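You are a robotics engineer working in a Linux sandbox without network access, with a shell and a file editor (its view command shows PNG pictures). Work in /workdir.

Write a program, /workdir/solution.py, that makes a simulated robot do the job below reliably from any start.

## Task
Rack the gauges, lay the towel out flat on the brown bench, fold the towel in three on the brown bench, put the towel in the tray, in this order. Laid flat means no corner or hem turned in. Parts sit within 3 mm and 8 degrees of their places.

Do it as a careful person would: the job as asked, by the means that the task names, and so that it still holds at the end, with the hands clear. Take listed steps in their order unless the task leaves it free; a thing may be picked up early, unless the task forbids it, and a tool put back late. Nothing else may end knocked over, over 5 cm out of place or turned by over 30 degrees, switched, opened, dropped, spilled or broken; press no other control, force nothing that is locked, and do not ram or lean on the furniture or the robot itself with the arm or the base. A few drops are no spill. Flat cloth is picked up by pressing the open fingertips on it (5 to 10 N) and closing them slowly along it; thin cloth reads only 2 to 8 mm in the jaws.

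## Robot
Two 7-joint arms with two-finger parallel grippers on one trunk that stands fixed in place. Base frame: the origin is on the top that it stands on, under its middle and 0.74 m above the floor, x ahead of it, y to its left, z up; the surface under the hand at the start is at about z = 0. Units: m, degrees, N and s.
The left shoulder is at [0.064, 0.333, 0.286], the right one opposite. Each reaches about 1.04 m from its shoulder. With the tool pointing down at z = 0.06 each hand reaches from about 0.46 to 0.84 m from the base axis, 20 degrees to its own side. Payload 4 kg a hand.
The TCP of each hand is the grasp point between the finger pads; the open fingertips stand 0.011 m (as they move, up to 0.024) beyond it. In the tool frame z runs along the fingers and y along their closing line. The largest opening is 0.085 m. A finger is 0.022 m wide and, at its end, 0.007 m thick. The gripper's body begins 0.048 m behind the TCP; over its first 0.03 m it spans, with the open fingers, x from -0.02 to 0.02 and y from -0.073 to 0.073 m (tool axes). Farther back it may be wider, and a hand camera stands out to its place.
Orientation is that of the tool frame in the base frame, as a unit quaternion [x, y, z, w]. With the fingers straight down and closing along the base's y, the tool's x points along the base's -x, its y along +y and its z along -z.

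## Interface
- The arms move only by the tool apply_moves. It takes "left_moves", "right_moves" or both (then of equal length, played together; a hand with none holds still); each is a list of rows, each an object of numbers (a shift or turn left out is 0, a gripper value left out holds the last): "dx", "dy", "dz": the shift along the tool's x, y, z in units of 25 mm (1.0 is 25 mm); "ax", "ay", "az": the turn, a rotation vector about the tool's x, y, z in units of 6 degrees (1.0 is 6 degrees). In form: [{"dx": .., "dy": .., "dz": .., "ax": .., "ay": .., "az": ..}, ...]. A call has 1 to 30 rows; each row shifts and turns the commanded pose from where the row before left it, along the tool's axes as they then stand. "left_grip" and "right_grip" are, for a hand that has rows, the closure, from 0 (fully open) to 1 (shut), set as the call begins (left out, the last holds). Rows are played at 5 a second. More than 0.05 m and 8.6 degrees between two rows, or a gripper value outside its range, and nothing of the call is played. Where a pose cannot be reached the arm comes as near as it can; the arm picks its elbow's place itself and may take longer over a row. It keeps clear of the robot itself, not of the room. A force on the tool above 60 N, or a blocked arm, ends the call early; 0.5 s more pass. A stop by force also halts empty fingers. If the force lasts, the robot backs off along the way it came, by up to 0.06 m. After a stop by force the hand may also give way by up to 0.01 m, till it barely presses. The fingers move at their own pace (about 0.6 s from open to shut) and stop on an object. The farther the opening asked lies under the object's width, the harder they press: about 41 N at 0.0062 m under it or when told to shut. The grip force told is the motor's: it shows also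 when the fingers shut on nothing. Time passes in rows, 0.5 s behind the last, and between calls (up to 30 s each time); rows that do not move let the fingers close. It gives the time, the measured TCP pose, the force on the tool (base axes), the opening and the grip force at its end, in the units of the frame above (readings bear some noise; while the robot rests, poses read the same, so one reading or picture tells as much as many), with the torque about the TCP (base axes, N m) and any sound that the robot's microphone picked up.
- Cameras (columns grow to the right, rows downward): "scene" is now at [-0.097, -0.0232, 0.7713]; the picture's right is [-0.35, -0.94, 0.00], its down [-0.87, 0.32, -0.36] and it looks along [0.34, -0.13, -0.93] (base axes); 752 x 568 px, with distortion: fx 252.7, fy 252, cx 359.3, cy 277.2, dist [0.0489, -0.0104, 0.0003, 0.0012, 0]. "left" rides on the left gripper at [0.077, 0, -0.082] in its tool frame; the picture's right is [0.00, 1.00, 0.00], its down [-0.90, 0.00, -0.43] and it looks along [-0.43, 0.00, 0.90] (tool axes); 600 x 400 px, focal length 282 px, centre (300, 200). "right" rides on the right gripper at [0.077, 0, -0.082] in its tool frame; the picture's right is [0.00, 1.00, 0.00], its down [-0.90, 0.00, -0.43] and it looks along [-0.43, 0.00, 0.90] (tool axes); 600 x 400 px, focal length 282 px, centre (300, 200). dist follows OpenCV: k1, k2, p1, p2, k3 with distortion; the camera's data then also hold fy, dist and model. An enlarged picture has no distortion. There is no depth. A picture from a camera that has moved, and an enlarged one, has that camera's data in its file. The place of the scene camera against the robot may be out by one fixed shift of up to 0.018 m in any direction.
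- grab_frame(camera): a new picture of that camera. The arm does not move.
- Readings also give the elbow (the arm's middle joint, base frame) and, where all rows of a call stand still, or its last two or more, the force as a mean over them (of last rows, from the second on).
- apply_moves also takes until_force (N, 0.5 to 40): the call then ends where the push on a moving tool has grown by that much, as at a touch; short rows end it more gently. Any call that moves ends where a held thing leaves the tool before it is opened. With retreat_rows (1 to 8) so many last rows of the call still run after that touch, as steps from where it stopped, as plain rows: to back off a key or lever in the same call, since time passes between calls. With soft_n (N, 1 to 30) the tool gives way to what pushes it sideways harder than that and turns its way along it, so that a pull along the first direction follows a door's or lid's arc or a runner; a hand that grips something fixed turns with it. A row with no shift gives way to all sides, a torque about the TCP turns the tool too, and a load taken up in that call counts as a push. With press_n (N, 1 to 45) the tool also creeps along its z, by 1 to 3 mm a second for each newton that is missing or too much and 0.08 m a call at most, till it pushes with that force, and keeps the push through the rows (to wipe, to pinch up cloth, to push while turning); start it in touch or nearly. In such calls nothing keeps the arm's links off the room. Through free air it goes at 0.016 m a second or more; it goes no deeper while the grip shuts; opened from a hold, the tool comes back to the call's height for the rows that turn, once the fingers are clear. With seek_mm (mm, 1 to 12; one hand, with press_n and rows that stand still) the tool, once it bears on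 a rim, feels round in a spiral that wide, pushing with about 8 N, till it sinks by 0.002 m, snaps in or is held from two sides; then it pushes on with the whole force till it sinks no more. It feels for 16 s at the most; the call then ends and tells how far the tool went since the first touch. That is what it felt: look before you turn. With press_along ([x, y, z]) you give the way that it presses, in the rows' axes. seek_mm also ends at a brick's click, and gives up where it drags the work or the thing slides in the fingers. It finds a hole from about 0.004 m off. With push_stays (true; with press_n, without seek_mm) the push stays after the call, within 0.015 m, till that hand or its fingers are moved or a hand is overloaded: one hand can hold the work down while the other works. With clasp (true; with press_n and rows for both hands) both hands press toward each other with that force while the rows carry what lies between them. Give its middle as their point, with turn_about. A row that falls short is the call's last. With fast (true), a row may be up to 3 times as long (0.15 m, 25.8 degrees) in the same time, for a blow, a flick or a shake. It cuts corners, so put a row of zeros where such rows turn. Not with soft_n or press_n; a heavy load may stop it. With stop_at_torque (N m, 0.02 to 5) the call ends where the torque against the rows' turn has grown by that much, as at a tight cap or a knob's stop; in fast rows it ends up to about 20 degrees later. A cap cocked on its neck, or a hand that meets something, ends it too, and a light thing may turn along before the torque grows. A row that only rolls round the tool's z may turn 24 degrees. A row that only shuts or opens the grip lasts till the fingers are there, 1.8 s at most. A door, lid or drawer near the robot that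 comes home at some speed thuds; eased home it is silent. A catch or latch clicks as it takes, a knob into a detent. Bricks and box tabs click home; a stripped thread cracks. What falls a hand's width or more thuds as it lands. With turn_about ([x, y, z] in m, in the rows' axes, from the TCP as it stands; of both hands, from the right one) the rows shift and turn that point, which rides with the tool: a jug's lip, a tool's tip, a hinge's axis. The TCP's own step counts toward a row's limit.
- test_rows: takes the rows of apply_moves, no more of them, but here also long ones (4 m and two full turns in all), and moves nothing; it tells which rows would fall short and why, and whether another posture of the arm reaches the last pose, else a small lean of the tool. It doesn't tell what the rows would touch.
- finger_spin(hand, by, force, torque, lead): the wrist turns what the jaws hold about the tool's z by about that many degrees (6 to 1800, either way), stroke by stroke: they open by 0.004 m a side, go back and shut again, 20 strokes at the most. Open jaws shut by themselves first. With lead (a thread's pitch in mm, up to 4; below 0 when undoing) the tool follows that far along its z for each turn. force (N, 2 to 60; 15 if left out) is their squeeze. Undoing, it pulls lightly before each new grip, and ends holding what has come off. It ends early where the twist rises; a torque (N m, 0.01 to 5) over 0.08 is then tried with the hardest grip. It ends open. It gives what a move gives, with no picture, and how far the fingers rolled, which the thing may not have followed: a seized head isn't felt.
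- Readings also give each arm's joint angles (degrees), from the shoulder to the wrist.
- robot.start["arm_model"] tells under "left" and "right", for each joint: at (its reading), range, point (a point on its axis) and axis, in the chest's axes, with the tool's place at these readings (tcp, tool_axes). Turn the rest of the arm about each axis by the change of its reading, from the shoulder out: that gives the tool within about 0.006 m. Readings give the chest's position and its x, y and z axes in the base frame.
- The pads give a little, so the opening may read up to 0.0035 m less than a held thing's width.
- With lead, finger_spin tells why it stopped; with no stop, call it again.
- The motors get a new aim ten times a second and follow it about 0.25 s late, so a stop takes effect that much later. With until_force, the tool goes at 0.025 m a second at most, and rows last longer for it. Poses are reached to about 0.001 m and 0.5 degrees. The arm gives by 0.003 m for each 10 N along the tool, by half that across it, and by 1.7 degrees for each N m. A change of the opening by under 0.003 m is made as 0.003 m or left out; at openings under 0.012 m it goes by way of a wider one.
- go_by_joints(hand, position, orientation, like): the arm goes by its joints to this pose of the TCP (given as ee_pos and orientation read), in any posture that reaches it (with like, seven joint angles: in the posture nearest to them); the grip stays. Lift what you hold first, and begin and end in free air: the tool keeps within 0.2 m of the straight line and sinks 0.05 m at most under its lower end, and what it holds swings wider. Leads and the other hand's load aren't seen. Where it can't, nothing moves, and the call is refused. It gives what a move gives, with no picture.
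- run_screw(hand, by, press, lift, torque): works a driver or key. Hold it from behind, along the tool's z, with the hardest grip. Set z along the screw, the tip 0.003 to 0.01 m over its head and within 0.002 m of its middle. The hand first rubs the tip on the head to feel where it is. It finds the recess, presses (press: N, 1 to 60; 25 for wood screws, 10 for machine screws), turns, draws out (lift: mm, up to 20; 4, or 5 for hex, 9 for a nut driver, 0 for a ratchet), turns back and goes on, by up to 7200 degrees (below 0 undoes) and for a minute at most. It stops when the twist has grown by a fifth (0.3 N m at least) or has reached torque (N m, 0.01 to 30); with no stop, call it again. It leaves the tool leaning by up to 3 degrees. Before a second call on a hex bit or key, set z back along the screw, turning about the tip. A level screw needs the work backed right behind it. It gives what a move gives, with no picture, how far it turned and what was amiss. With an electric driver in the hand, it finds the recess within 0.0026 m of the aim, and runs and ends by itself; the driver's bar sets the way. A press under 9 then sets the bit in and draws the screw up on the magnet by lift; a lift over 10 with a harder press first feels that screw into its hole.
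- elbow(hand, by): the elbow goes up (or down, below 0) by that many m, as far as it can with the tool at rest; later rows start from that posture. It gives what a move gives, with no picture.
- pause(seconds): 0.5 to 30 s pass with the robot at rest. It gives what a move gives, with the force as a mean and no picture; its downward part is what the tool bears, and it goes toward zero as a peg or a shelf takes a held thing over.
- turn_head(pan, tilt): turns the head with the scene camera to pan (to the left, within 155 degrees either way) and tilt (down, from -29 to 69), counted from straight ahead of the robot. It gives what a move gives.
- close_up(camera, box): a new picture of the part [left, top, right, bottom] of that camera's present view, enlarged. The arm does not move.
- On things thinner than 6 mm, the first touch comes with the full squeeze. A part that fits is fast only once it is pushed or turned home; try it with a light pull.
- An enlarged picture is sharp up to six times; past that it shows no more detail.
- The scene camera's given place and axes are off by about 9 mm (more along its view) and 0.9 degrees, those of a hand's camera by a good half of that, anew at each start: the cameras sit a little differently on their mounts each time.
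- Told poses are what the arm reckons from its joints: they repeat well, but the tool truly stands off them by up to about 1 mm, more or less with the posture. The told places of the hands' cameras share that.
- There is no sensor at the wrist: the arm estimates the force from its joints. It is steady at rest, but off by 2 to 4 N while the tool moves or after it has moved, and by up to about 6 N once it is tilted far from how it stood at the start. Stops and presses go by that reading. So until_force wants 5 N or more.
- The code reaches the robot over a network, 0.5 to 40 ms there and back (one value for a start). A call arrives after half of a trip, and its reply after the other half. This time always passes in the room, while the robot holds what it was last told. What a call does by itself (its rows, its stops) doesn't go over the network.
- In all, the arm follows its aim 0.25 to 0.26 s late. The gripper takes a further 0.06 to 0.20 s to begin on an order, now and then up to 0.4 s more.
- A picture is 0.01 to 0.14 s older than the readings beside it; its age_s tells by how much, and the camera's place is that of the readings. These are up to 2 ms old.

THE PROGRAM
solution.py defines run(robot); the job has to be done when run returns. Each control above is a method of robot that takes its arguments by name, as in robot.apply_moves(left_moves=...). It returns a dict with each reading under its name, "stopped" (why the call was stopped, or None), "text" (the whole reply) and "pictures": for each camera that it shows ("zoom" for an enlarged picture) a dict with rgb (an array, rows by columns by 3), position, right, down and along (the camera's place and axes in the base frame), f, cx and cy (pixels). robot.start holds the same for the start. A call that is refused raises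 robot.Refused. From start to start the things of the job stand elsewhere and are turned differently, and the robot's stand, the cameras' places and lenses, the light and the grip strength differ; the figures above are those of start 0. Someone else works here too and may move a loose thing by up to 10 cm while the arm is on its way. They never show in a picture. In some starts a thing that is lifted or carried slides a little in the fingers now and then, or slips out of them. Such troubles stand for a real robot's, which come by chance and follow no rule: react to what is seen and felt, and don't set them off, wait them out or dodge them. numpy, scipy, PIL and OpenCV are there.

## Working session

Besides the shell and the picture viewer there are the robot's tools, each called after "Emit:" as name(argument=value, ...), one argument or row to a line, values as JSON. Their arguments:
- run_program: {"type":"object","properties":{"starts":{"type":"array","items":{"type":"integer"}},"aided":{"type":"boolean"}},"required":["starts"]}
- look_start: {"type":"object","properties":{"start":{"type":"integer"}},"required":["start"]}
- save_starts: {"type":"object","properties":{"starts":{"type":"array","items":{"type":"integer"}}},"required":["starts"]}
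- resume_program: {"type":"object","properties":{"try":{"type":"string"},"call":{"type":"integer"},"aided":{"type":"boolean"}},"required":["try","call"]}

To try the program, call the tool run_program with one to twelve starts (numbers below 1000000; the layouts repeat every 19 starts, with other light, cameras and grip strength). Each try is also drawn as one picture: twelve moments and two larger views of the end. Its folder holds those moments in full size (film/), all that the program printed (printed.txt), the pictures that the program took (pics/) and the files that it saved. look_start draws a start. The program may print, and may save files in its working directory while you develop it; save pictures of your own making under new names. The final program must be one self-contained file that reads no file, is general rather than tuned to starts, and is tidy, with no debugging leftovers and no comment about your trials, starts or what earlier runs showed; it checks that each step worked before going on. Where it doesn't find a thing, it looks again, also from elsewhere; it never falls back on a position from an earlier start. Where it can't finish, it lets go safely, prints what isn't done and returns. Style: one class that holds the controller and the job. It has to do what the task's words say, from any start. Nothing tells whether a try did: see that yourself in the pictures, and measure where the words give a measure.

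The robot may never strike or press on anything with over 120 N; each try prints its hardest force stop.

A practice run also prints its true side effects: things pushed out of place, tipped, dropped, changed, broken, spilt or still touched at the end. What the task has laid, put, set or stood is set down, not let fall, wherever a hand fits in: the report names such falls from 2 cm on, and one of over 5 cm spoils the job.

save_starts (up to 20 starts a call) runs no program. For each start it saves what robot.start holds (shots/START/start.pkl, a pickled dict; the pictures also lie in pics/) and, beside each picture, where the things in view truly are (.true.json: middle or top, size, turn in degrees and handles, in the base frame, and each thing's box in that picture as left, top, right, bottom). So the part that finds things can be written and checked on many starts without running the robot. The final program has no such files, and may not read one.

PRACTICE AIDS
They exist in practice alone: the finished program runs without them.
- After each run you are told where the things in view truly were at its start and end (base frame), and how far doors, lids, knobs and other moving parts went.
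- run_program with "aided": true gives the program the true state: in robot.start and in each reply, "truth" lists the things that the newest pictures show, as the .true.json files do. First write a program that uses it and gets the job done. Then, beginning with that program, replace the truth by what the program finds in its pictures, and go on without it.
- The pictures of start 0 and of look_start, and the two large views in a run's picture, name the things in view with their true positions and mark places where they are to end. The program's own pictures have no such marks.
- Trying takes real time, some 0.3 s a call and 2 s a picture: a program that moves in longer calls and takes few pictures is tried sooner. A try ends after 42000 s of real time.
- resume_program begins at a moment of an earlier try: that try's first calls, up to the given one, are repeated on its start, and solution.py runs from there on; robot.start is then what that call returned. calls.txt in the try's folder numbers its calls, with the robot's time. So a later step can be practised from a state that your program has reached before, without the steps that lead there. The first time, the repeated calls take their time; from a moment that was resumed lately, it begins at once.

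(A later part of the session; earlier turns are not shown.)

```bash
cd /workdir; sed -n 800,1160p final.py
```

```text
        return best if best and best.score > 0.14 else None

    def sees_floor(self, views, edge, outward):
        """Whether two views agree on how the floor's pattern changes along an edge of the bench, beyond it."""
        grid, masks, patterns = self.grid_around(edge + 0.6 * outward, 1.2, 0.008), [], []
        floor = self.at(self.cells(np.ones(grid.shape), grid), FLOOR).reshape(*grid.shape, 3)
        for view in views:
            passing = floor + (view.position - floor) * FLOOR / (FLOOR - view.position[2])
            beyond = ((passing[..., :2] - edge) @ outward > 0.02) & (self.top_view(view, view.free, FLOOR, grid) > 0)
            grey = self.top_view(view, view.log.mean(-1), FLOOR, grid)
            slopes = np.gradient(cv2.GaussianBlur(grey, (0, 0), 2) - cv2.GaussianBlur(grey, (0, 0), 6))
            masks.append(self.morph(beyond, cv2.MORPH_ERODE, 8))
            patterns.append(np.tanh(300 * (slopes[0] * outward[1] - slopes[1] * outward[0])))
        both = masks[0] & masks[1]
        shifted = (np.roll(patterns[1], shift, (0, 1))[both] for shift in product(range(-6, 7), repeat=2))
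        likeness = both.sum() > 3000 and max(np.corrcoef(patterns[0][both], pattern)[0, 1] for pattern in shifted)
        return likeness > 0.42

    def set_bench(self, bench):
        """Take this outline for the bench. A wall may stand at each edge that has no known free air beyond it."""
        self.bench, axes = bench, self.turn(2, bench.angle)[:2, :2]
        reach = np.tile(bench.size / 2, (2, 1))
        for side, axis in product((0, 1), (0, 1)):
            outward = (2 * side - 1) * axes[:, axis]
            middle = bench.centre + reach[side, axis] * outward
            reach[side, axis] += max(0.2 if ((np.array(self.free_air) - middle) @ outward).max() > 0.06 else -0.01,
                                     ((self.feet()[:, :2] - middle) @ outward).max() + 0.08)
        self.room = Record(centre=bench.centre + axes @ (reach[1] - reach[0]) / 2, angle=bench.angle, size=reach.sum(0))
        for hand in HANDS:
            swings = np.sign(self.shoulder[hand][1]) * np.array([35, 24, 12]) * DEG
            self.rest_swing[hand] = next((swing for swing in swings
                                          if self.overhang(hand, *self.rest_pose(hand, swing)) < -0.05), 0.0)

    def look_round(self, hand, swing, height):
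        """A picture of the bench from above, with the arm swung to this angle or as far as there is room."""
        for share in (1, 0.7, 0.45):
            goal = self.viewpoint(hand, self.shoulder[hand][:2] + 0.32 * self.unit(share * swing * DEG), height)
            fits = swing == 0 or self.overhang(hand, *goal) < -0.02
            if fits and self.clearance(hand, *goal, OPENING) > 0.01 and self.travel({hand: goal}, OPENING):
                return [self.picture(hand)]
        return []

    def get_ready(self):
        """Bring the hands round, check their cameras and find the bench."""
        for hand in HANDS * 2:
            if hand not in self.mount and self.jump(hand, self.rest_pose(hand)):
                self.calibrate(hand)
        self.require(len(self.mount) == 2, "a hand can't be brought over the bench")
        views, bench = [], None
        for heading, tilt, ahead in ((0, 0, 0.0), (100, 0, 0.0), (0, 35, 0.07)):
            for hand in HANDS:
                rotation = self.attitude(np.sign(self.shoulder[hand][1]) * heading * DEG, tilt * DEG)
                self.jump(hand, (self.rest_pose(hand)[0] + [ahead, 0, 0], rotation))
                views.append(self.picture(hand))
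        for pan in (0, -40, 40):
            if not bench:
                self.call("turn_head", pan=pan, tilt=69)
                bench = self.find_bench(self.picture("scene"))
        self.require(bench, "the bench isn't in sight")
        bench = self.fit_bench(views, bench, 0.025)
        outward = self.unit(self.wrap(4 * bench.angle) / 4)
        edge = outward * (self.corners(bench) @ outward).max()
        if self.sees_floor(views[-2:], edge, outward):
            self.free_air.append(edge + 0.2 * outward)
        self.set_bench(bench)

    def survey(self):
        """Find the rack, the tray and the loose gauges, looking from more places while something is missing."""
        views = []
        for swings, height in (((50, -50, 0), 0.42), ((75, 25, -25, -75), 0.36)):
            for hand in HANDS:
                self.rest([OTHER[hand]])
                views += [view for swing in swings for view in self.look_round(hand, swing, height)]
            self.require(views, "the arms can't get to where they see the bench")
            self.set_bench(self.fit_bench(views, self.bench, 0.02))
            self.rack = self.rack or self.find_level(views, "wood", RACK_SIZE, RACK_HEIGHT, self.rack_outline())
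            self.tray = self.find_level(views, "blue", TRAY_SIZE, TRAY_HEIGHT, self.tray_outline()) or self.tray
            yellow = self.morph(self.mosaic(views, "yellow", 0.035) > 0.5, cv2.MORPH_OPEN, 2)
            self.heap = self.cells(yellow & (np.indices(MAP.shape) % 5 == 0).all(0))
            if not self.rack:
                continue
            found = {name: self.find_gauge(views, name) for name in GAUGES if name not in self.racked()}
            self.gauges = {name: gauge for name, gauge in {**self.gauges, **found}.items() if gauge}
            if self.tray and all(gauge and gauge.score > 0.3 for gauge in found.values()):
                break
        self.require(self.rack, "the rack isn't in sight")

    # ------------------------------------------------------------------ racking the gauges

    def hole(self, name):
        """Where the end of a racked gauge's plug belongs."""
        return self.at(self.rack.centre, HOLE_FLOOR) + self.turn(2, self.rack.angle) @ [HOLES[name], HOLE_LINE, 0]

    def racked(self):
        return {name for name, gauge in self.gauges.items()
                if gauge.axis[2] == 1 and np.linalg.norm(gauge.base - self.hole(name)) < 0.009} - self.askew

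    def obstacles(self, without=None):
        """Balls that cover the rack, the tray's rim and the gauges, without the tray or the gauge of that name."""
        balls = [[*(gauge.base + along * gauge.axis), radius] for name, gauge in self.gauges.items() if name != without
                 for along, radius in ((0.006, GAUGES[name] / 2), (0.025, 0.008), (0.039, 0.008), (0.053, 0.008))]
        for box, z, radius, count in ((self.rack, -0.003, 0.02, 12), (self.tray, TRAY_HEIGHT - 0.007, 0.007, 24)):
            if box and without is not box:
                outline = self.rectangle(box.size - 1.4 * radius, z, count=count)
                rim = self.laid(outline, np.array([[*box.centre, box.angle]]))
                balls += [[*point, radius] for point in rim[0, :, 0]]
        return np.array(balls)

    def in_heap(self, gauge):
        return bool((np.linalg.norm(self.heap - gauge.base[:2], axis=1) < 0.022).any())

    def grips(self, gauge):
        """Poses in which the fingers can shut on a gauge's handle, one row of headings for each tilt."""
        if gauge.axis[2] > 0.8:
            headings, tilts = np.meshgrid(HEADINGS, np.array([0, 12, -12, 24, -24, 34, -34, 44, -42]) * DEG)
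            return np.broadcast_to(gauge.base + (0.06 if self.in_heap(gauge) else 0.05) * gauge.axis,
                                   tilts.shape + (3,)), self.attitude(headings, tilts)
        tilts = np.tile(np.array([0, 15, 30, 40, 50, 60, -15, -30, -40])[:, None], 2) * DEG
        rotations = self.attitude(self.bearing(gauge.axis) + np.array([0, np.pi]), tilts)
        corner = TIP * rotations[..., 2] - 0.011 * np.sign(tilts)[..., None] * rotations[..., 0]
        middle = gauge.base + 0.04 * gauge.axis
        floor = RACK_HEIGHT * (self.outside(self.rack, middle) < 0.015)
        positions = self.at(middle, max(floor + 0.0015, middle[2] - 0.012)) - corner
        return positions.reshape(-1, 1, 3), rotations.reshape(-1, 1, 3, 3)

    def end_grips(self, gauge):
        """Poses in which the fingers can shut on the two ends of a lying gauge."""
        turns, tilts, asides = np.array(list(product((-90, 90), (0, -20, 20, -35, 35), (0, -0.006, 0.006)))).T
        heading, middle = self.bearing(gauge.axis), self.ends(gauge).mean(0)
        rotations = self.attitude(heading + turns * DEG, tilts * DEG)
        level = RACK_HEIGHT * (self.outside(self.rack, middle) < 0) + 0.011 * np.abs(np.sin(tilts * DEG))
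        tips = self.at(middle[:2] + np.outer(asides, self.unit(heading + np.pi / 2)), level)
        return tips - TIP * rotations[..., 2], rotations

    def hover(self, position):
        return self.at(position, np.maximum(position[..., 2] + 0.05, TRAVEL_HEIGHT))

    def grip_cost(self, hand, name, positions, rotations, opening):
        obstacles, other = self.obstacles(name), self.rest_pose(OTHER[hand])
        return (self.strain(hand, positions, rotations, opening, obstacles, other)
                + 0.5 * self.strain(hand, self.hover(positions), rotations, opening, obstacles, other))

    def shifted_cost(self, hand, name, pose, ways, opening):
        return self.grip_cost(hand, name, pose[0] + ways, np.tile(pose[1], (len(ways), 1, 1)), opening)

    def accessible(self, hand, pose):
        """Whether a hand can get from its rest to above a pose."""
        _, lack = self.route(hand, self.rest_pose(hand), (self.hover(pose[0]), pose[1]), self.rest_pose(OTHER[hand]))
        return lack < 0.006

    def plan_placing(self, hand, name, pose, gauge, goal, limit=50):
        """The cost and the best pose for putting a gauge, which the hand holds as it does at pose, on a goal.

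        A gauge that isn't to stand is laid with its handle toward the shoulder, from where it is easy to take."""
        base, axis = (gauge.base - pose[0]) @ pose[1], gauge.axis @ pose[1]
        headings, tilt = HEADINGS, np.arctan2(axis[0], -axis[2])
        if not goal.standing:
            headings = self.bearing(goal.place - self.shoulder[hand]) + np.pi * (tilt > 0) + np.linspace(-0.4, 0.4, 5)
            tilt -= np.copysign(np.pi / 2, tilt)
        rotations = self.attitude(headings, tilt)
        positions = goal.place + (not goal.standing) * GAUGES[name] / 2 * UP - rotations @ base
        way = np.abs(self.posture(hand, positions, rotations) - self.posture(hand, *pose)).max(-1)
        cost = self.grip_cost(hand, name, positions, rotations, 0.032) + 0.25 * way + 1.5 * abs(tilt)
        for index in np.argsort(cost)[:6]:
            if cost[index] < limit and abs(tilt) < 65 * DEG:
                start, end = (self.hover(pose[0]), pose[1]), (self.hover(positions[index]), rotations[index])
                stops, lack = self.route(hand, start, end, self.rest_pose(OTHER[hand]))
                if lack < 0.008:
                    return cost[index] + 100 * lack + len(stops) - 1, (positions[index], rotations[index])
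        return np.inf, None

    def plan_carry(self, name, gauge, goal):
        """The hand and its best pose for taking a gauge that is to go to a goal, or None."""
        options, (positions, rotations) = [], self.grips(gauge)
        for hand in HANDS:
            cost = self.grip_cost(hand, name, positions, rotations, 0.038)
            way = np.abs(self.posture(hand, positions, rotations) - self.posture(hand, *self.aim[hand])).max(-1)
            cost += 0.15 * way + min(self.tries[name], 3) * self.random.random(cost.shape)
            for side in (rotations[..., 0], rotations[..., 1], -rotations[..., 1]):
                beside = positions + 0.022 * side
                cost += 0.15 * (np.linalg.norm(beside[..., None, :2] - self.heap, axis=-1) < 0.016).sum(-1)
            options += [(cost[row, column], hand, (positions[row, column], rotations[row, column]))
                        for row, column in enumerate(cost.argmin(1))]
        best, limit = None, 50
        for cost, hand, pose in sorted(options, key=lambda option: option[0]):
            total = cost + self.plan_placing(hand, name, pose, gauge, goal, limit - cost)[0] if cost < limit else np.inf
            if total < limit and self.accessible(hand, pose):
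                best, limit = (hand, pose), total
        return best

    def room_at(self, name, places):
        """How much room a gauge would have at these places on the bench."""
        things = np.concatenate([self.obstacles(name), self.fixed_balls(), np.c_[self.heap, 0 * self.heap]])
        return np.minimum(self.gap(np.c_[places, np.zeros(len(places))][:, None], things), self.free_space(places))

    def goals(self, name, lying):
        """Where a gauge may go, the best first: its hole, or in passing a roomy spot from where that can be reached."""
        home = Record(place=self.hole(name), standing=True, final=True)
        yield home
        places = self.at(self.bench_places(20), 0.0)
        reach = np.abs([np.linalg.norm(places[:, :2] - self.shoulder[hand][:2], axis=1) - 0.47 for hand in HANDS])
        cost = reach.min(0) + 0.5 * reach.max(0) - 8 * np.minimum(self.room_at(name, places), 0.08)
        places = places[np.argsort(cost)[:10]]
        for place in places:
            if self.plan_carry(name, Record(base=place, axis=UP), home):
                yield Record(place=place, standing=True, final=False)
        for place in places if lying else []:
            yield Record(place=place, standing=False, final=False)

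    def approach_gauge(self, name, hand, pose, opening):
        """Go above a pose and look for the gauge there, first as a whole and then closely.

        Tells whether it is still loose and where it was taken to be."""
        expected = self.gauges.pop(name)
        gauge = (self.reach({hand: (self.hover(pose[0]), pose[1])}, opening)
                 and self.find_gauge([self.picture(hand)], name, self.grid_around(expected.base, 0.14)))
        if gauge:
            view = self.close_look(hand, self.ends(gauge)[:, None] + 0.025 * self.shell())
            gauge = self.fit_gauge([view], name, gauge, 0.002)
        if not gauge or gauge.score < 0.3:
            self.misses.append((name, expected.base[:2]))
        if not gauge or gauge.score < 0.14:
            return False
        self.gauges[name] = gauge
        unmoved = np.linalg.norm(gauge.base - expected.base) < 0.015 and gauge.axis @ expected.axis > 0.97
        return unmoved and name not in self.racked()

    def shut_at(self, hand, pose, opening=None):
        """Go down to a pose and shut the fingers, unless something is in the way."""
        self.follow({hand: [(pose[0] + 0.05 * UP, pose[1])]}, opening=opening)
        self.follow({hand: [pose]}, until_force=8)
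        if self.pose(hand)[0][2] < pose[0][2] + 0.006:
            self.hold([hand], opening=0.0)

    def free_gauge(self, name):
        """Take a lying gauge that is hemmed in by its two ends, and lay it down nearby where there is more room."""
        (positions, rotations), middle = self.end_grips(self.gauges[name]), self.ends(self.gauges[name]).mean(0)
        ways, options = self.at(np.concatenate([reach * self.unit(HEADINGS) for reach in (0.08, 0.13)]), 0.0), []
        cramped = 100 * np.maximum(0, 0.07 - self.room_at(name, self.at(middle + ways, 0.0)))
        for hand in HANDS:
            cost = self.grip_cost(hand, name, positions, rotations, 0.068) + self.random.random(len(positions))
            best = cost.argmin()
            onward = cramped + self.shifted_cost(hand, name, (positions[best], rotations[best]), ways, 0.068)
            options.append((cost[best] + onward.min(), hand, best, ways[onward.argmin()]))
        cost, hand, best, way = min(options, key=lambda option: option[0])
        if cost > 50:
            del self.gauges[name]
        elif self.approach_gauge(name, hand, (positions[best], rotations[best]), 0.076):
            gauge, rotation = self.gauges[name], rotations[best]
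            position = self.end_grips(gauge)[0][best]
            self.shut_at(hand, (position, rotation))
            if abs(self.width(hand) - GAUGE_HEIGHT) < 0.006:
                self.rise([hand], step=0.015)
                path = [(self.hover(position + way), rotation), (position + way + 0.02 * UP, rotation)]
                self.follow({hand: path}, step=0.025)
                self.shift([hand], -0.045 * UP, until_force=8)
                gauge.base = gauge.base + self.aim[hand][0] - position
            self.hold([hand], 2, opening=0.076)
            self.rise([hand])

    def holds_gauge(self, hand):
        return abs(self.width(hand) - 2 * HANDLE_RADIUS) < 0.004

    def take_gauge(self, name, hand, pose):
        """Look at a gauge once more, grip it and lift it. Tells whether the hand now holds it."""
        if not self.approach_gauge(name, hand, pose, 0.038):
            return False
        gauge = self.gauges[name]
        self.tries[name] += 1
        positions, rotations = (array.reshape(-1, *array.shape[2:]) for array in self.grips(gauge))
        best = (rotations * pose[1]).sum((1, 2)).argmax()
        rotation, narrow = rotations[best], self.in_heap(gauge) and gauge.axis[2] == 1
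        self.shut_at(hand, (positions[best], rotation), 0.021 if narrow else None)
        if self.holds_gauge(hand):
            self.held = (gauge.base - self.aim[hand][0]) @ rotation, gauge.axis @ rotation
            with_cloth = narrow and self.width(hand) > 2 * HANDLE_RADIUS + 0.001
            self.slip_out(hand, name)
            if with_cloth:
                self.follow({hand: [(self.aim[hand][0] - 0.008 * UP, rotation)]}, until_force=6)
                self.gauges[name] = Record(base=self.at(self.in_hand(hand).base, 0.0), axis=UP)
            else:
                self.rise([hand], step=0.015)
                if self.holds_gauge(hand):
                    return True
        self.hold([hand], opening=0.038)
        self.rise([hand])
        return False

    def slip_out(self, hand, name):
        """Draw a gauge sideways from under the towel, so that it doesn't lift a fold."""
        gauge = self.gauges[name]
        if self.in_heap(gauge):
            ways = 0.035 * self.at(self.unit(HEADINGS), 0.0) + 0.004 * UP
            covered = (np.linalg.norm((gauge.base + ways)[:, None, :2] - self.heap, axis=-1) < 0.03).sum(1)
            plugs = np.c_[gauge.base + ways, np.full(len(ways), GAUGES[name] / 2)][:, None]
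            cost = (0.2 * covered + 50 * (self.gap(plugs, self.obstacles(name)) < 0.005)
                    + self.shifted_cost(hand, name, self.aim[hand], ways, 0.02))
            if cost.min() < 50:
                self.shift([hand], ways[cost.argmin()], step=0.01)

    def in_hand(self, hand):
        position, rotation = self.aim[hand]
        return Record(base=position + rotation @ self.held[0], axis=rotation @ self.held[1])

    def measure_held(self, hand, name, view):
        """Find the gauge between the fingers, where it may have slid or swung. Tells by what angle it has."""
        position, rotation = self.pose(hand)
        start = np.r_[self.held[0] + 0.04 * self.held[1], np.arctan2(self.held[1][0], -self.held[1][2])]

        def held(trials):
            axis = np.stack([np.sin(trials[:, 3]), 0 * trials[:, 3], -np.cos(trials[:, 3])], -1)
            return trials[:, :3] - 0.04 * axis, axis

        def score(trials, reach):
            base, axis = held(trials)
            outline = self.gauge_outline(name, position + base @ rotation.T, axis @ rotation.T, view, True)
            return self.edge_score(view, outline, reach, False)

        fit, quality = self.search(score, start, [0.002, 0.0007, 0.003, 0.06], 0.0015, 200)
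        base, axis = held(np.array([start, fit]))
        rays = base[:, None] + np.array([[0], [GAUGE_HEIGHT]]) * axis[:, None] - CAMERA_PLACE
        shifts = np.diff(np.arctan2(rays[..., 0], rays[..., 2]), axis=0) * np.linalg.norm(rays[0], axis=-1)
        if quality < 0.48 or np.abs(shifts).max() < 0.0025:
            return 0.0
        self.held = base[1] * [1, 0, 1], axis[1]
        return abs(fit[3] - start[3])

    def look_past_gauge(self, hand, goal):
        gauge = self.in_hand(hand)
        points = np.array([goal + 0.015 * UP, gauge.base, gauge.base + 0.04 * gauge.axis])
        return self.close_look(hand, points[:, None] + 0.035 * self.shell(), 1.0)

    def sight_hole(self, name, view):
        """Correct the rack's place by a picture from right over a gauge's hole."""
        outline = self.rack_outline() - [HOLES[name], HOLE_LINE, 0]
        fit, _ = self.fit_outline([view], lambda trials: self.laid(outline, trials),
                                  [*self.hole(name)[:2], self.rack.angle], [0.003, 0.003, 0.01], 0.002)
        self.rack.centre = self.rack.centre + fit[:2] - self.hole(name)[:2]

    def put_gauge(self, hand, name, goal):
        """Put the held gauge down on a goal and let go. Tells whether it was let go."""
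        _, pose = self.plan_placing(hand, name, self.aim[hand], self.in_hand(hand), goal)
        if not (pose and self.travel({hand: (self.hover(pose[0]), pose[1])}) and self.holds_gauge(hand)):
            return False
        view, rotation = self.look_past_gauge(hand, goal.place), pose[1]
        if self.measure_held(hand, name, view) > 3.5 * DEG:
            return False
        if goal.final:
            self.sight_hole(name, view)
        base = self.hole(name) if goal.final else goal.place + (not goal.standing) * GAUGES[name] / 2 * UP
        position = base - rotation @ self.held[0]
        if self.follow({hand: [(position + 0.07 * UP, rotation), (position + 0.03 * UP, rotation)]}):
            self.follow({hand: [(position - 0.016 * UP, rotation)]}, until_force=10)
        if goal.final and self.holds_gauge(hand) and self.in_hand(hand).base[2] > base[2] + 0.006:
            self.hold([hand], 2, press_n=9, seek_mm=5, press_along=(-UP @ rotation).tolist())
        down = self.holds_gauge(hand) and self.in_hand(hand).base[2] < base[2] + (0.006 if goal.final else 0.028)
        if down:
            self.gauges[name] = Record(base=base, axis=UP if goal.standing else self.in_hand(hand).axis)
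            self.hold([hand], opening=0.032)
        self.rise([hand], step=0.025)
        return down
```

```bash
cd /workdir; sed -n 1160,1560p final.py
```

```text
        return down

    def check_seated(self, hand, name):
        """Look closely at a gauge in its hole. Unless it stands squarely there, it is to be taken again."""
        hole = self.hole(name)
        view = self.close_look(hand, hole + 0.03 * UP + 0.04 * self.shell())

        def score(trials, reach):
            return self.edge_score(view, self.gauge_outline(name, self.at(trials, HOLE_FLOOR), UP, view), reach, False)

        fit, quality = self.search(score, hole[:2], [0.002, 0.002], 0.0015, 80)
        if (quality < 0.27 or np.linalg.norm(fit - hole[:2]) > 0.004) and self.tries[name] < 6:
            self.askew.add(name)

    def rack_gauge(self, name):
        """One attempt at taking a gauge to its hole, or to a spot from where that can be done."""
        gauge = self.gauges[name]
        lying = gauge.axis[2] < 0.8
        plans = ((self.plan_carry(name, gauge, goal), goal) for goal in self.goals(name, lying))
        plan, planned = next((pair for pair in plans if pair[0]), (None, None))
        if not plan:
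            self.misses.append((name, gauge.base[:2]))
            if lying:
                self.free_gauge(name)
            else:
                del self.gauges[name]
        taken = plan and self.take_gauge(name, *plan)
        self.askew.discard(name)
        if not taken:
            return
        hand = plan[0]
        for goal in chain([planned] * 2, self.goals(name, lying)):
            if self.put_gauge(hand, name, goal):
                if goal.final:
                    self.check_seated(hand, name)
                return
            if not self.holds_gauge(hand):
                self.gauges = {other: self.gauges[other] for other in self.racked() - {name}}
                return
        self.require(False, f"the {name} gauge can't be put down anywhere")

    def rack_gauges(self):
        """Rack the gauges: first those whose holes are hemmed in by the robot, last those that the towel touches."""
        def rank(name):
            nearest = np.linalg.norm(self.fixed_balls()[:, :3] - self.hole(name), axis=1).min()
            return self.missed(name, self.gauges[name].base), self.in_heap(self.gauges[name]), nearest

        idle_surveys = 0
        for _ in range(45):
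            if loose := set(self.gauges) - self.racked():
                self.rack_gauge(min(sorted(loose), key=rank))
            elif len(self.racked()) == len(GAUGES) or idle_surveys == 3:
                break
            else:
                self.survey()
                idle_surveys += set(self.gauges) == self.racked()
        self.require(len(self.racked()) == len(GAUGES), "not racked: " + ", ".join(sorted(set(GAUGES) - self.racked())))

    # ------------------------------------------------------------------ seeing the towel

    def towel_shape(self, views, centre, reach=0.45, z=0.003):
        """The towel's outline (anticlockwise, a point each millimetre) as the views show it on a level, or None."""
        for view in views:
            yellow, value = self.colour(view, "yellow"), view.hsv[..., 2]
            nearby = cv2.GaussianBlur(yellow * value, (0, 0), 12) / (cv2.GaussianBlur(yellow, (0, 0), 12) + 1e-4)
            view.colours["stripe"] = self.colour(view, "steel") * (value > 0.88 * nearby)
        grid = self.grid_around(centre, reach, 0.001)
        places = self.cells(np.ones(grid.shape), grid).reshape(*grid.shape, 2)
        off_rack = self.outside(self.rack, places) > 0.015
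        yellow = self.mosaic(views, "yellow", z, grid)
        between = self.morph(yellow > 0.5, cv2.MORPH_CLOSE, 16)
        on_top = (self.outside(self.bench, places) < -0.004) & off_rack
        white = self.mosaic(views, "stripe", z, grid) * (between | on_top)
        cloth = np.maximum(yellow, self.mosaic(views, "pale", z, grid) * off_rack) + white
        near = cv2.distanceTransform(np.uint8(~self.morph(yellow > 0.6, cv2.MORPH_OPEN, 3)), cv2.DIST_L2, 3) < 22
        parts = self.patches(self.morph(self.morph((cloth > 0.55) & near, cv2.MORPH_CLOSE, 2), cv2.MORPH_OPEN, 1), 1000)
        if not parts:
            return None
        rim = max(cv2.findContours(np.uint8(parts[0].T), cv2.RETR_EXTERNAL, cv2.CHAIN_APPROX_NONE)[0], key=len)[::-1, 0]
        smooth = ndimage.gaussian_filter1d(rim.astype(float), 1.2, axis=0, mode="wrap")
        lengths = np.cumsum(np.linalg.norm(smooth - np.roll(smooth, 1, 0), axis=1))
        marks = np.arange(lengths[-1])
        line = np.array([np.interp(marks, lengths, column, period=lengths[-1]) for column in smooth.T]).T
        outline = grid.origin + line * grid.cell
        inward = self.unit(self.bearing(np.roll(line, -3, 0) - np.roll(line, 3, 0)) + np.pi / 2)
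        seen = np.max([self.sample(view, view.free, self.at(outline - 0.005 * inward, z)) for view in views], 0)
        return Record(outline=outline, inward=inward, seen=seen > 0, box=self.box_around(outline),
                      area=cv2.contourArea(np.float32(outline)), cells=places[::10, ::10][parts[0][::10, ::10]],
                      grid=grid, white=white, z=z)

    @staticmethod
    def on_stripe(shape, points):
        cells = np.moveaxis((points - shape.grid.origin) / shape.grid.cell, -1, 0)
        return ndimage.map_coordinates(shape.white, cells, order=1) > 0.45

    def find_corners(self, shape):
        """The towel's own corners in its outline, the surest first, each with the directions of its two hems.

        They are sharp right angles, and a white stripe meets the long hem at a known distance from them."""
        line, white = shape.outline, self.on_stripe(shape, shape.outline + 0.005 * shape.inward)
        ends = [(np.roll(line, -side * 7, 0), np.roll(line, -side * 32, 0)) for side in (1, -1)]
        hems = np.array([self.bearing(far - near) for near, far in ends])
        angle = (hems[1] - hems[0]) % (2 * np.pi)
        offsets = np.array([((near - line) * self.unit(hem + np.pi / 2)).sum(1) for (near, _), hem in zip(ends, hems)])
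        scores = np.exp(-((angle - np.pi / 2) / (28 * DEG)) ** 2 - (offsets ** 2).sum(0) / 0.004 ** 2)
        corners = []
        for index in np.flatnonzero((scores == ndimage.maximum_filter1d(scores, 61, mode="wrap")) & (scores > 0.15)):
            sides = (index + np.outer((1, -1), np.arange(120))) % len(line)
            stripes = 0.001 * np.c_[white[sides], [True, True]].argmax(1)
            marked = np.abs(stripes[:, None] - STRIPES).min(1) < 0.009
            trust = 0.1 if stripes.min() < STRIPES[0] - 0.025 else 1.0 if marked.any() else 0.45
            if shape.seen[sides[:, :25]].all():
                tip = line[index] + np.linalg.solve(self.unit(hems[:, index] + np.pi / 2), offsets[:, index])
                corners.append(Record(tip=tip, hems=hems[:, index], score=scores[index] * trust))
        return sorted(corners, key=lambda corner: -corner.score)

    def straight_edges(self, shape):
        """The long straight stretches of an outline, each as its points."""
        line = shape.outline
        polygon = cv2.approxPolyDP(np.float32(line), 0.002, True)
        bends, spans = np.sort([np.linalg.norm(line - bend, axis=1).argmin() for bend in polygon]), []
        for first, last in permutations(bends, 2):
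            points = line[np.arange(first, first + (last - first) % len(line) + 1) % len(line)]
            chord = points[-1] - points[0]
            offsets = np.abs((points - points[0]) @ self.unit(self.bearing(chord) + np.pi / 2))
            length = np.linalg.norm(chord)
            if length > 0.2 and offsets.max() < 0.005 + 0.02 * length and offsets[[20, -21]].max() < 0.007:
                spans.append((first, points))
        return [points for first, points in spans
                if not any(other is not points and (first - start) % len(line) + len(points) <= len(other)
                           for start, other in spans)]

    def judge_edge(self, shape, points):
        """How doubtful it is that a straight edge is a whole hem, and that hem's length.

        The stripes meet a long hem squarely and run alongside a short one."""
        length, angle = np.linalg.norm(points[-1] - points[0]), self.bearing(points[-1] - points[0])
        slants, depths = np.arange(-45, 46, 3) * DEG, np.array([0.007, 0.03, 0.055])
        across = self.unit(angle + np.pi / 2 + slants) / np.cos(slants)[:, None]
        crossing = self.on_stripe(shape, points[:, None, None] + depths[:, None, None] * across).all(1).sum(0)
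        slant = np.average(slants, weights=crossing ** 4) if crossing.max() > 6 else np.pi
        inward = np.outer(STRIPES[0] + np.arange(0, 0.04, 0.004), self.unit(angle + np.pi / 2))
        alongside = self.on_stripe(shape, points[40:-40, None] + inward).mean(0).max()
        missing = np.abs(1 - length / TOWEL_SIZE)
        return min((min(3.0, (slant / (9 * DEG)) ** 2) + max(8 * missing[0], 1.8 * (missing[0] > 0.06)), TOWEL_SIZE[0]),
                   (0.3 + 5 * (1 - alongside) + 12 * missing[1] + 5 * (crossing.max() > 6), TOWEL_SIZE[1]))

    def extent(self, shape, angle):
        """The box, lengthwise near this angle, whose sides fit an outline best, and the largest gap at its corners."""
        angle = shape.box.angle + np.round((angle - shape.box.angle) / (np.pi / 2)) * np.pi / 2
        sides = np.round((self.bearing(shape.inward) - angle) / (np.pi / 2)) % 4
        local = (shape.outline - shape.box.centre) @ self.turn(2, angle)[:2, :2]
        lines = []
        for side in range(4):
            points = local[sides == side]
            slope, offset = np.polyfit(points[:, 1 - side % 2], points[:, side % 2], 1)
            lines.append([1, -slope, offset] if side % 2 == 0 else [-slope, 1, offset])
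        pairs = np.array([[lines[a], lines[b]] for a, b in ((2, 1), (2, 3), (0, 3), (0, 1))])
        crossings = np.linalg.solve(pairs[..., :2], pairs[..., 2:])[..., 0]
        corners = shape.box.centre + crossings @ self.turn(2, angle)[:2, :2].T
        length, width = corners[[0, 1]] - corners[[3, 2]], corners[[1, 2]] - corners[[0, 3]]
        return Record(centre=corners.mean(0), angle=self.bearing(length.sum(0)),
                      size=np.linalg.norm([length.mean(0), width.mean(0)], axis=1),
                      skew=np.linalg.norm(length[0] - length[1]),
                      gap=np.linalg.norm(shape.outline - corners[:, None], axis=-1).min(1).max())

    def view_from_above(self, target, rank=0):
        """A picture of a place by the hand that is best placed for it (rank 0) or by the other."""
        hand = sorted(HANDS, key=lambda hand: abs(np.linalg.norm(target - self.shoulder[hand][:2]) - 0.4))[rank]
        self.rise(HANDS)
        self.rest([OTHER[hand]]) or self.rest(HANDS)
        self.travel({hand: self.viewpoint(hand, target, 0.5)}, OPENING)
        return self.picture(hand)

    def find_towel(self, z=0.003):
        """The towel's outline, looking again from elsewhere while it is out of sight or partly hidden.

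        When close looks have twice failed to confirm an outline, the other hand's camera is tried first."""
        views, shape = [], None
        for attempt in range(5):
            if attempt > 1 and not shape or not len(self.heap):
                self.survey()
                self.require(len(self.heap), "the towel isn't in sight")
            target = self.heap.mean(0)
            if shape:
                target = (target + shape.outline[~shape.seen].mean(0)) / 2
            rank = (self.mismatches // 2 + (attempt // 2 if shape else attempt)) % 2
            views = views * bool(shape) + [self.view_from_above(target, rank)]
            if shape := self.towel_shape(views, self.heap.mean(0), z=z):
                self.heap = shape.cells
                if (~shape.seen).sum() < 10:
                    break
        self.require(shape, "the towel isn't in sight")
        return shape

    def is_flat(self, shape, skew):
        """Whether the outline has the towel's full size and all four of its corners, and is no more askew than this."""
        if shape.area < 0.95 * TOWEL_SIZE.prod():
            return False
        box = self.extent(shape, shape.box.angle)
        return (box.gap < 0.012 and box.skew < skew and (box.size > TOWEL_SIZE - 0.013).all()
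                and self.free_space(shape.outline).min() > -0.005)

    # ------------------------------------------------------------------ planning moves with the towel

    def plan_hand(self, hand, grip, other):
        """The cheapest attitudes of a hand along a grip's way: the cost, the turn chosen and the poses.

        A grip has the fingertips' points, a direction in the cloth at each of them, and the costs of the
        turns by which the closing line may differ from that direction. Where the cloth is turned over, a slant
        would twist it: such a grip has the shares of the slant that are kept, and it begins nearer to the hem."""
        turns, (tilt, side) = np.array(list(grip.turns)), LEANS.T
        points, closing = grip.points[:, None], grip.angles[:, None] + turns
        if hasattr(grip, "kept"):
            slants = self.wrap(2 * turns) / 2
            closing = closing - np.outer(1 - grip.kept, slants)
            points = points - SETBACK * np.outer(grip.kept, np.abs(slants))[..., None] * self.at(self.unit(grip.angles[0]), 0)
        rotations = self.attitude(closing[..., None] + np.pi / 2, tilt) @ self.turn(0, side)
        positions = points[:, :, None] - TIP * rotations[..., 2]
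        positions[..., 2] += 0.02 * np.abs(np.sin(side)) + 0.011 * np.abs(np.sin(tilt))
        if grip.held:
            positions[0], rotations[0] = self.aim[hand]
        other = tuple(np.reshape(part, (-1, 1, 1) + shape) for part, shape in zip(other, ((3,), (3, 3))))
        obstacles = self.obstacles()
        cost = self.strain(hand, positions, rotations, 0.02, obstacles, other)
        if grip.points[0, 2] < 0.1:
            cost[0] = (self.strain(hand, positions[0], rotations[0], 0.036, obstacles, (other[0][0], other[1][0]))
                       + 0.5 * self.strain(hand, self.hover(positions[0]), rotations[0], 0.036, obstacles,
                                           (self.hover(other[0][0]), other[1][0])) + 50 * (side != 0) + 4 * tilt ** 4)
        cost += 0.4 * (tilt ** 2 + side ** 2)
        cost[0] += np.array(list(grip.turns.values()))[:, None]
        cost[0] *= not grip.held
        cost[-1] += (side / (14 * DEG)) ** 6 + 4 * tilt ** 4
        joints, total, choices = self.posture(hand, positions, rotations), cost[0], []
        for key in range(1, len(cost)):
            change = np.abs(joints[key][:, :, None] - joints[key - 1][:, None]).max(-1)
            options = total[:, None] + 0.25 * change ** 2 + 50 * (change > 1.9)
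            choices.append(options.argmin(-1))
            total = options.min(-1) + cost[key]
        turn, lean = np.unravel_index(total.argmin(), total.shape)
        leans = [lean]
        for choice in choices[::-1]:
            leans.insert(0, choice[turn, leans[0]])
        chosen = np.arange(len(cost)), turn, leans
        return Record(cost=total.min(), turn=turns[turn], poses=(positions[chosen], rotations[chosen]), grip=grip)

    def plan_grips(self, grips, orders=None, limit=50):
        """The cost and the hands' plans for one grip or two, for the best way of sharing them out."""
        best = np.inf, None
        for hands in orders or permutations(HANDS, len(grips)):
            shares = dict(zip(hands, grips))
            if any(np.linalg.norm(shares[hand].points - self.shoulder[hand], axis=1).max() > 0.98 for hand in hands):
                continue
            poses = {hand: self.rest_pose(hand) for hand in HANDS}
            for hand, grip in shares.items():
                outward = self.bearing(self.shoulder[hand] - grip.points)
                poses[hand] = grip.points + TIP * UP, self.attitude(outward + np.pi, 15 * DEG)
            plans = {}
            for hand in (hands + hands[:-1]):
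                plans[hand] = self.plan_hand(hand, shares[hand], poses[OTHER[hand]])
                poses[hand] = plans[hand].poses
            cost = sum(plan.cost for plan in plans.values())
            if cost < min(best[0], limit) and self.passable(plans):
                best = cost, plans
        return best

    def passable(self, plans):
        """Whether the arms keep within their limits and clear of the robot between the keys of their plans too."""
        poses = {hand: self.rest_pose(hand) for hand in HANDS}
        for hand, plan in plans.items():
            keys = np.arange(len(plan.poses[0]))
            steps = np.linspace(0, keys[-1], 4 * keys[-1] + 1)[1:]
            poses[hand] = (np.array([np.interp(steps, keys, column) for column in plan.poses[0].T]).T,
                           Slerp(keys, Rotation.from_matrix(plan.poses[1]))(steps).as_matrix())
        return all(self.clearance(hand, *poses[hand], 0.02, poses[OTHER[hand]]).min() > 0.008
                   and self.slack(hand, *poses[hand]).min() > -DEG for hand in plans)

    def box_fits(self, centres, angles, size, taper=0.0, for_tray=False):
        """How much room is left round rectangles of this size on the bench, which may narrow toward the back."""
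        strokes = self.rectangle(size, 0.0, count=10)
        strokes[..., 1] *= 1 - taper * (0.5 - strokes[..., 0] / size[0])
        outline = self.laid(strokes, np.c_[centres, angles]).reshape(len(centres), strokes.size // 3, 3)
        return np.minimum(self.free_space(outline, for_tray).min(1),
                          self.free_space(centres, for_tray) - 0.3 * size.min())

    def places_for(self, size, taper=0.0):
        """Rectangles of this size that fit on the bench, the handiest first; their angles run over a full turn."""
        centres = self.bench_places(6)
        in_front = (centres[:, 0] > 0.2) & (np.abs(centres[:, 1]) < 0.35)
        centres = centres[in_front & (self.free_space(centres) > size.min() / 2)]
        angles = np.tile(self.bench.angle + HEADINGS[::2], len(centres))
        centres = np.repeat(centres, len(HEADINGS[::2]), 0)
        room = self.box_fits(centres, angles, size, taper)
        corners = self.laid(self.rectangle(size, 0.0, count=1), np.c_[centres, angles])[:, :2, :, :2]
        reach = np.array([np.linalg.norm(corners - self.shoulder[hand][:2], axis=-1) for hand in HANDS])
        cost = (40 * (np.maximum(0, np.abs(reach - 0.48) - 0.15) ** 2).sum((0, 2, 3))
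                + 15 * np.maximum(0, 0.2 - corners[..., 0]).sum((1, 2)) + 60 * np.maximum(0, 0.03 - room))
        return [Record(centre=centres[index], angle=angles[index], size=size, cost=cost[index], room=room[index])
                for index in np.argsort(cost) if room[index] > 0.006]

    @staticmethod
    def end_turns(side):
        """The costs of the turns that the closing line may have from square across an edge, at its end on this side."""
        slants = {0: 0.0, 22: 1.0, -22: 2.0, 35: 2.0} if side else {0: 0.0}
        return {slant * side * DEG + flip: cost for slant, cost in slants.items() for flip in (0, np.pi)}

    def fold_grips(self, box, reach):
        """The grips that take the hem at the back end of a box forward, so that it comes to lie reach farther on."""
        along, across = self.unit(box.angle), self.unit(box.angle + np.pi / 2)
        way = reach - PINCH - 2 * INSET
        arc = np.array([[0, 0], [0.15, 0.4], [0.6, 0.45], [1, 0.1]]) * way
        grips = []
        for side in (-1, 1):
            start = box.centre + (INSET - box.size[0] / 2) * along + side * (box.size[1] / 2 - INSET) * across
            grips.append(Record(points=self.at(start + arc[:, :1] * along, arc[:, 1] + 0.002), held=False,
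                                angles=np.full(4, box.angle), turns=self.end_turns(side), kept=np.array([1, 0.9, 0.4, 0])))
        return grips

    def plan_folds(self, box):
        """The cost of folding the towel in three where it lies as this box."""
        ends = [Record(**{**vars(box), "angle": box.angle + turn}) for turn in (0, np.pi)]
        first = self.plan_grips(self.fold_grips(ends[0], 2 * box.size[0] / 3))[0]
        return first + (self.plan_grips(self.fold_grips(ends[1], 2 * box.size[0] / 3))[0] if first < np.inf else 0)

    def find_homes(self, count=24):
        """Places where the towel can lie flat and be folded, the best first."""
        homes = [box for box in self.places_for(TOWEL_SIZE) if self.wrap(box.angle - self.bench.angle + 0.1) >= 0]
        homes = [Record(**{**vars(box), "cost": self.plan_folds(box) + 100 * max(0, 0.025 - box.room)})
                 for box in self.spaced(homes, count)]
        return sorted([box for box in homes if box.cost < 30], key=lambda box: box.cost)

    def laying_way(self, box, side, apart=None):
        """The fingertips' points for laying the towel as a box, by its front corner on this side (0 for one hand)."""
        apart = apart or box.size[1] - 2 * INSET - 0.012
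        hang = box.size[0] - INSET - PINCH / 2
        start = hang + box.run_up
        back, height = np.array([[start, min(hang + 0.07, 0.47)], [start, hang + 0.02], [hang - 0.02, hang - 0.03],
                                 [hang / 2, 0.45 * hang], [0.04, 0.02], [0, 0.005]]).T
        front = box.size[0] / 2 - INSET - PINCH / 2
        return self.at(box.centre + np.outer(front - back, self.unit(box.angle))
                       + side * apart / 2 * self.unit(box.angle + np.pi / 2), height)

    def laying_options(self, span):
        """The best boxes in which to lay the towel when it is held by corners this far apart, or by one (span 0).

        Each comes with its cost and with the hands that take its sides."""
        span = min([0.0, *SPANS], key=lambda known: abs(known - span))
        if span not in self.layings:
            size = np.array([TOWEL_SIZE.prod() / span, span] if span else [0.47, 0.24])
            turns = {TOWEL_SIZE[1]: (0, np.pi), TOWEL_SIZE[0]: (np.pi / 2, -np.pi / 2)}.get(span, ())
            boxes = [Record(centre=home.centre, angle=home.angle + turn, size=size, cost=home.cost)
                     for home in self.homes[:10] for turn in turns]
            boxes += [Record(**{**vars(box), "cost": 10 * bool(turns) + box.cost})
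                      for box in self.spaced(self.places_for(size, 0.6 * (span > TOWEL_SIZE[0])), 12 if turns else 24)]
            boxes = [Record(**{**vars(box), "run_up": run_up, "cost": box.cost + extra})
                     for box in boxes for run_up, extra in RUN_UPS.items()]
            options = []
            for box in boxes:
                alike = [option.cost for option in options if abs(self.wrap(option.box.angle - box.angle)) < 0.7]
                if box.cost > min([30] + alike):
                    continue
                grips = [Record(points=self.laying_way(box, side)[[0, 2, 3, 5]], angles=np.full(4, box.angle),
                                turns={0.0: 0, np.pi: 0, np.pi / 2: 2, -np.pi / 2: 2}, held=False)
                         for side in ((-1, 1) if span else (0,))]
                cost, plans = self.plan_grips(grips)
                start = np.linspace(grips[0].points[0], grips[-1].points[0], 9)
                crowded = np.mean([self.outside(thing, start) < 0.01 for thing in (self.rack, self.tray)])
                if plans:
                    options.append(Record(box=box, cost=cost + box.cost + 4 * crowded, hands=tuple(plans)))
            self.layings[span] = sorted(options, key=lambda option: option.cost)
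        return self.layings[span]

    def spaced(self, boxes, count):
        """The first boxes that differ clearly from one another."""
        kept = []
        for box in boxes:
            if len(kept) < count and all(np.linalg.norm(box.centre - other.centre) > 0.03
                                         or abs(self.wrap(box.angle - other.angle)) > 0.1 for other in kept):
                kept.append(box)
        return kept

    def carrying_grips(self, holds, box, taut):
        """The grips that take one or two holds on the towel up, round to where it is laid as a box, and down.

        A hold has a point and the cloth's direction there: toward the other hold, or else into the cloth.
        Holds with the cloth taut between them keep their distance."""
        first = np.array([hold.point for hold in holds])
        span = np.linalg.norm(first[-1] - first[0])
        if len(holds) == 2:
            sides, heading = (-1, 1), self.bearing(first[1] - first[0])
            swing = self.wrap(box.angle + np.pi / 2 - heading)
        else:
            sides, heading, swing = (0,), holds[0].angle, self.wrap(box.angle + np.pi - holds[0].angle)
        ways = [self.laying_way(box, side, span if taut else None) for side in sides]
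        last, slack_span = np.array([way[0] for way in ways]), span if taut else max(span, 0.215)
        share = np.array([0, 0, 0.2, 0.6, 1])
        middle = first.mean(0) + share[:, None] * (last.mean(0) - first.mean(0))
        middle[1:, 2] = np.maximum(first[:, 2].max(), last[0, 2] * np.array([0.3, 0.9, 1, 1]))
        grips = []
        for hold, side, way in zip(holds, sides, ways):
            points = middle + side / 2 * self.at(np.interp(share, [0, 0.2], [span, slack_span])[:, None]
```

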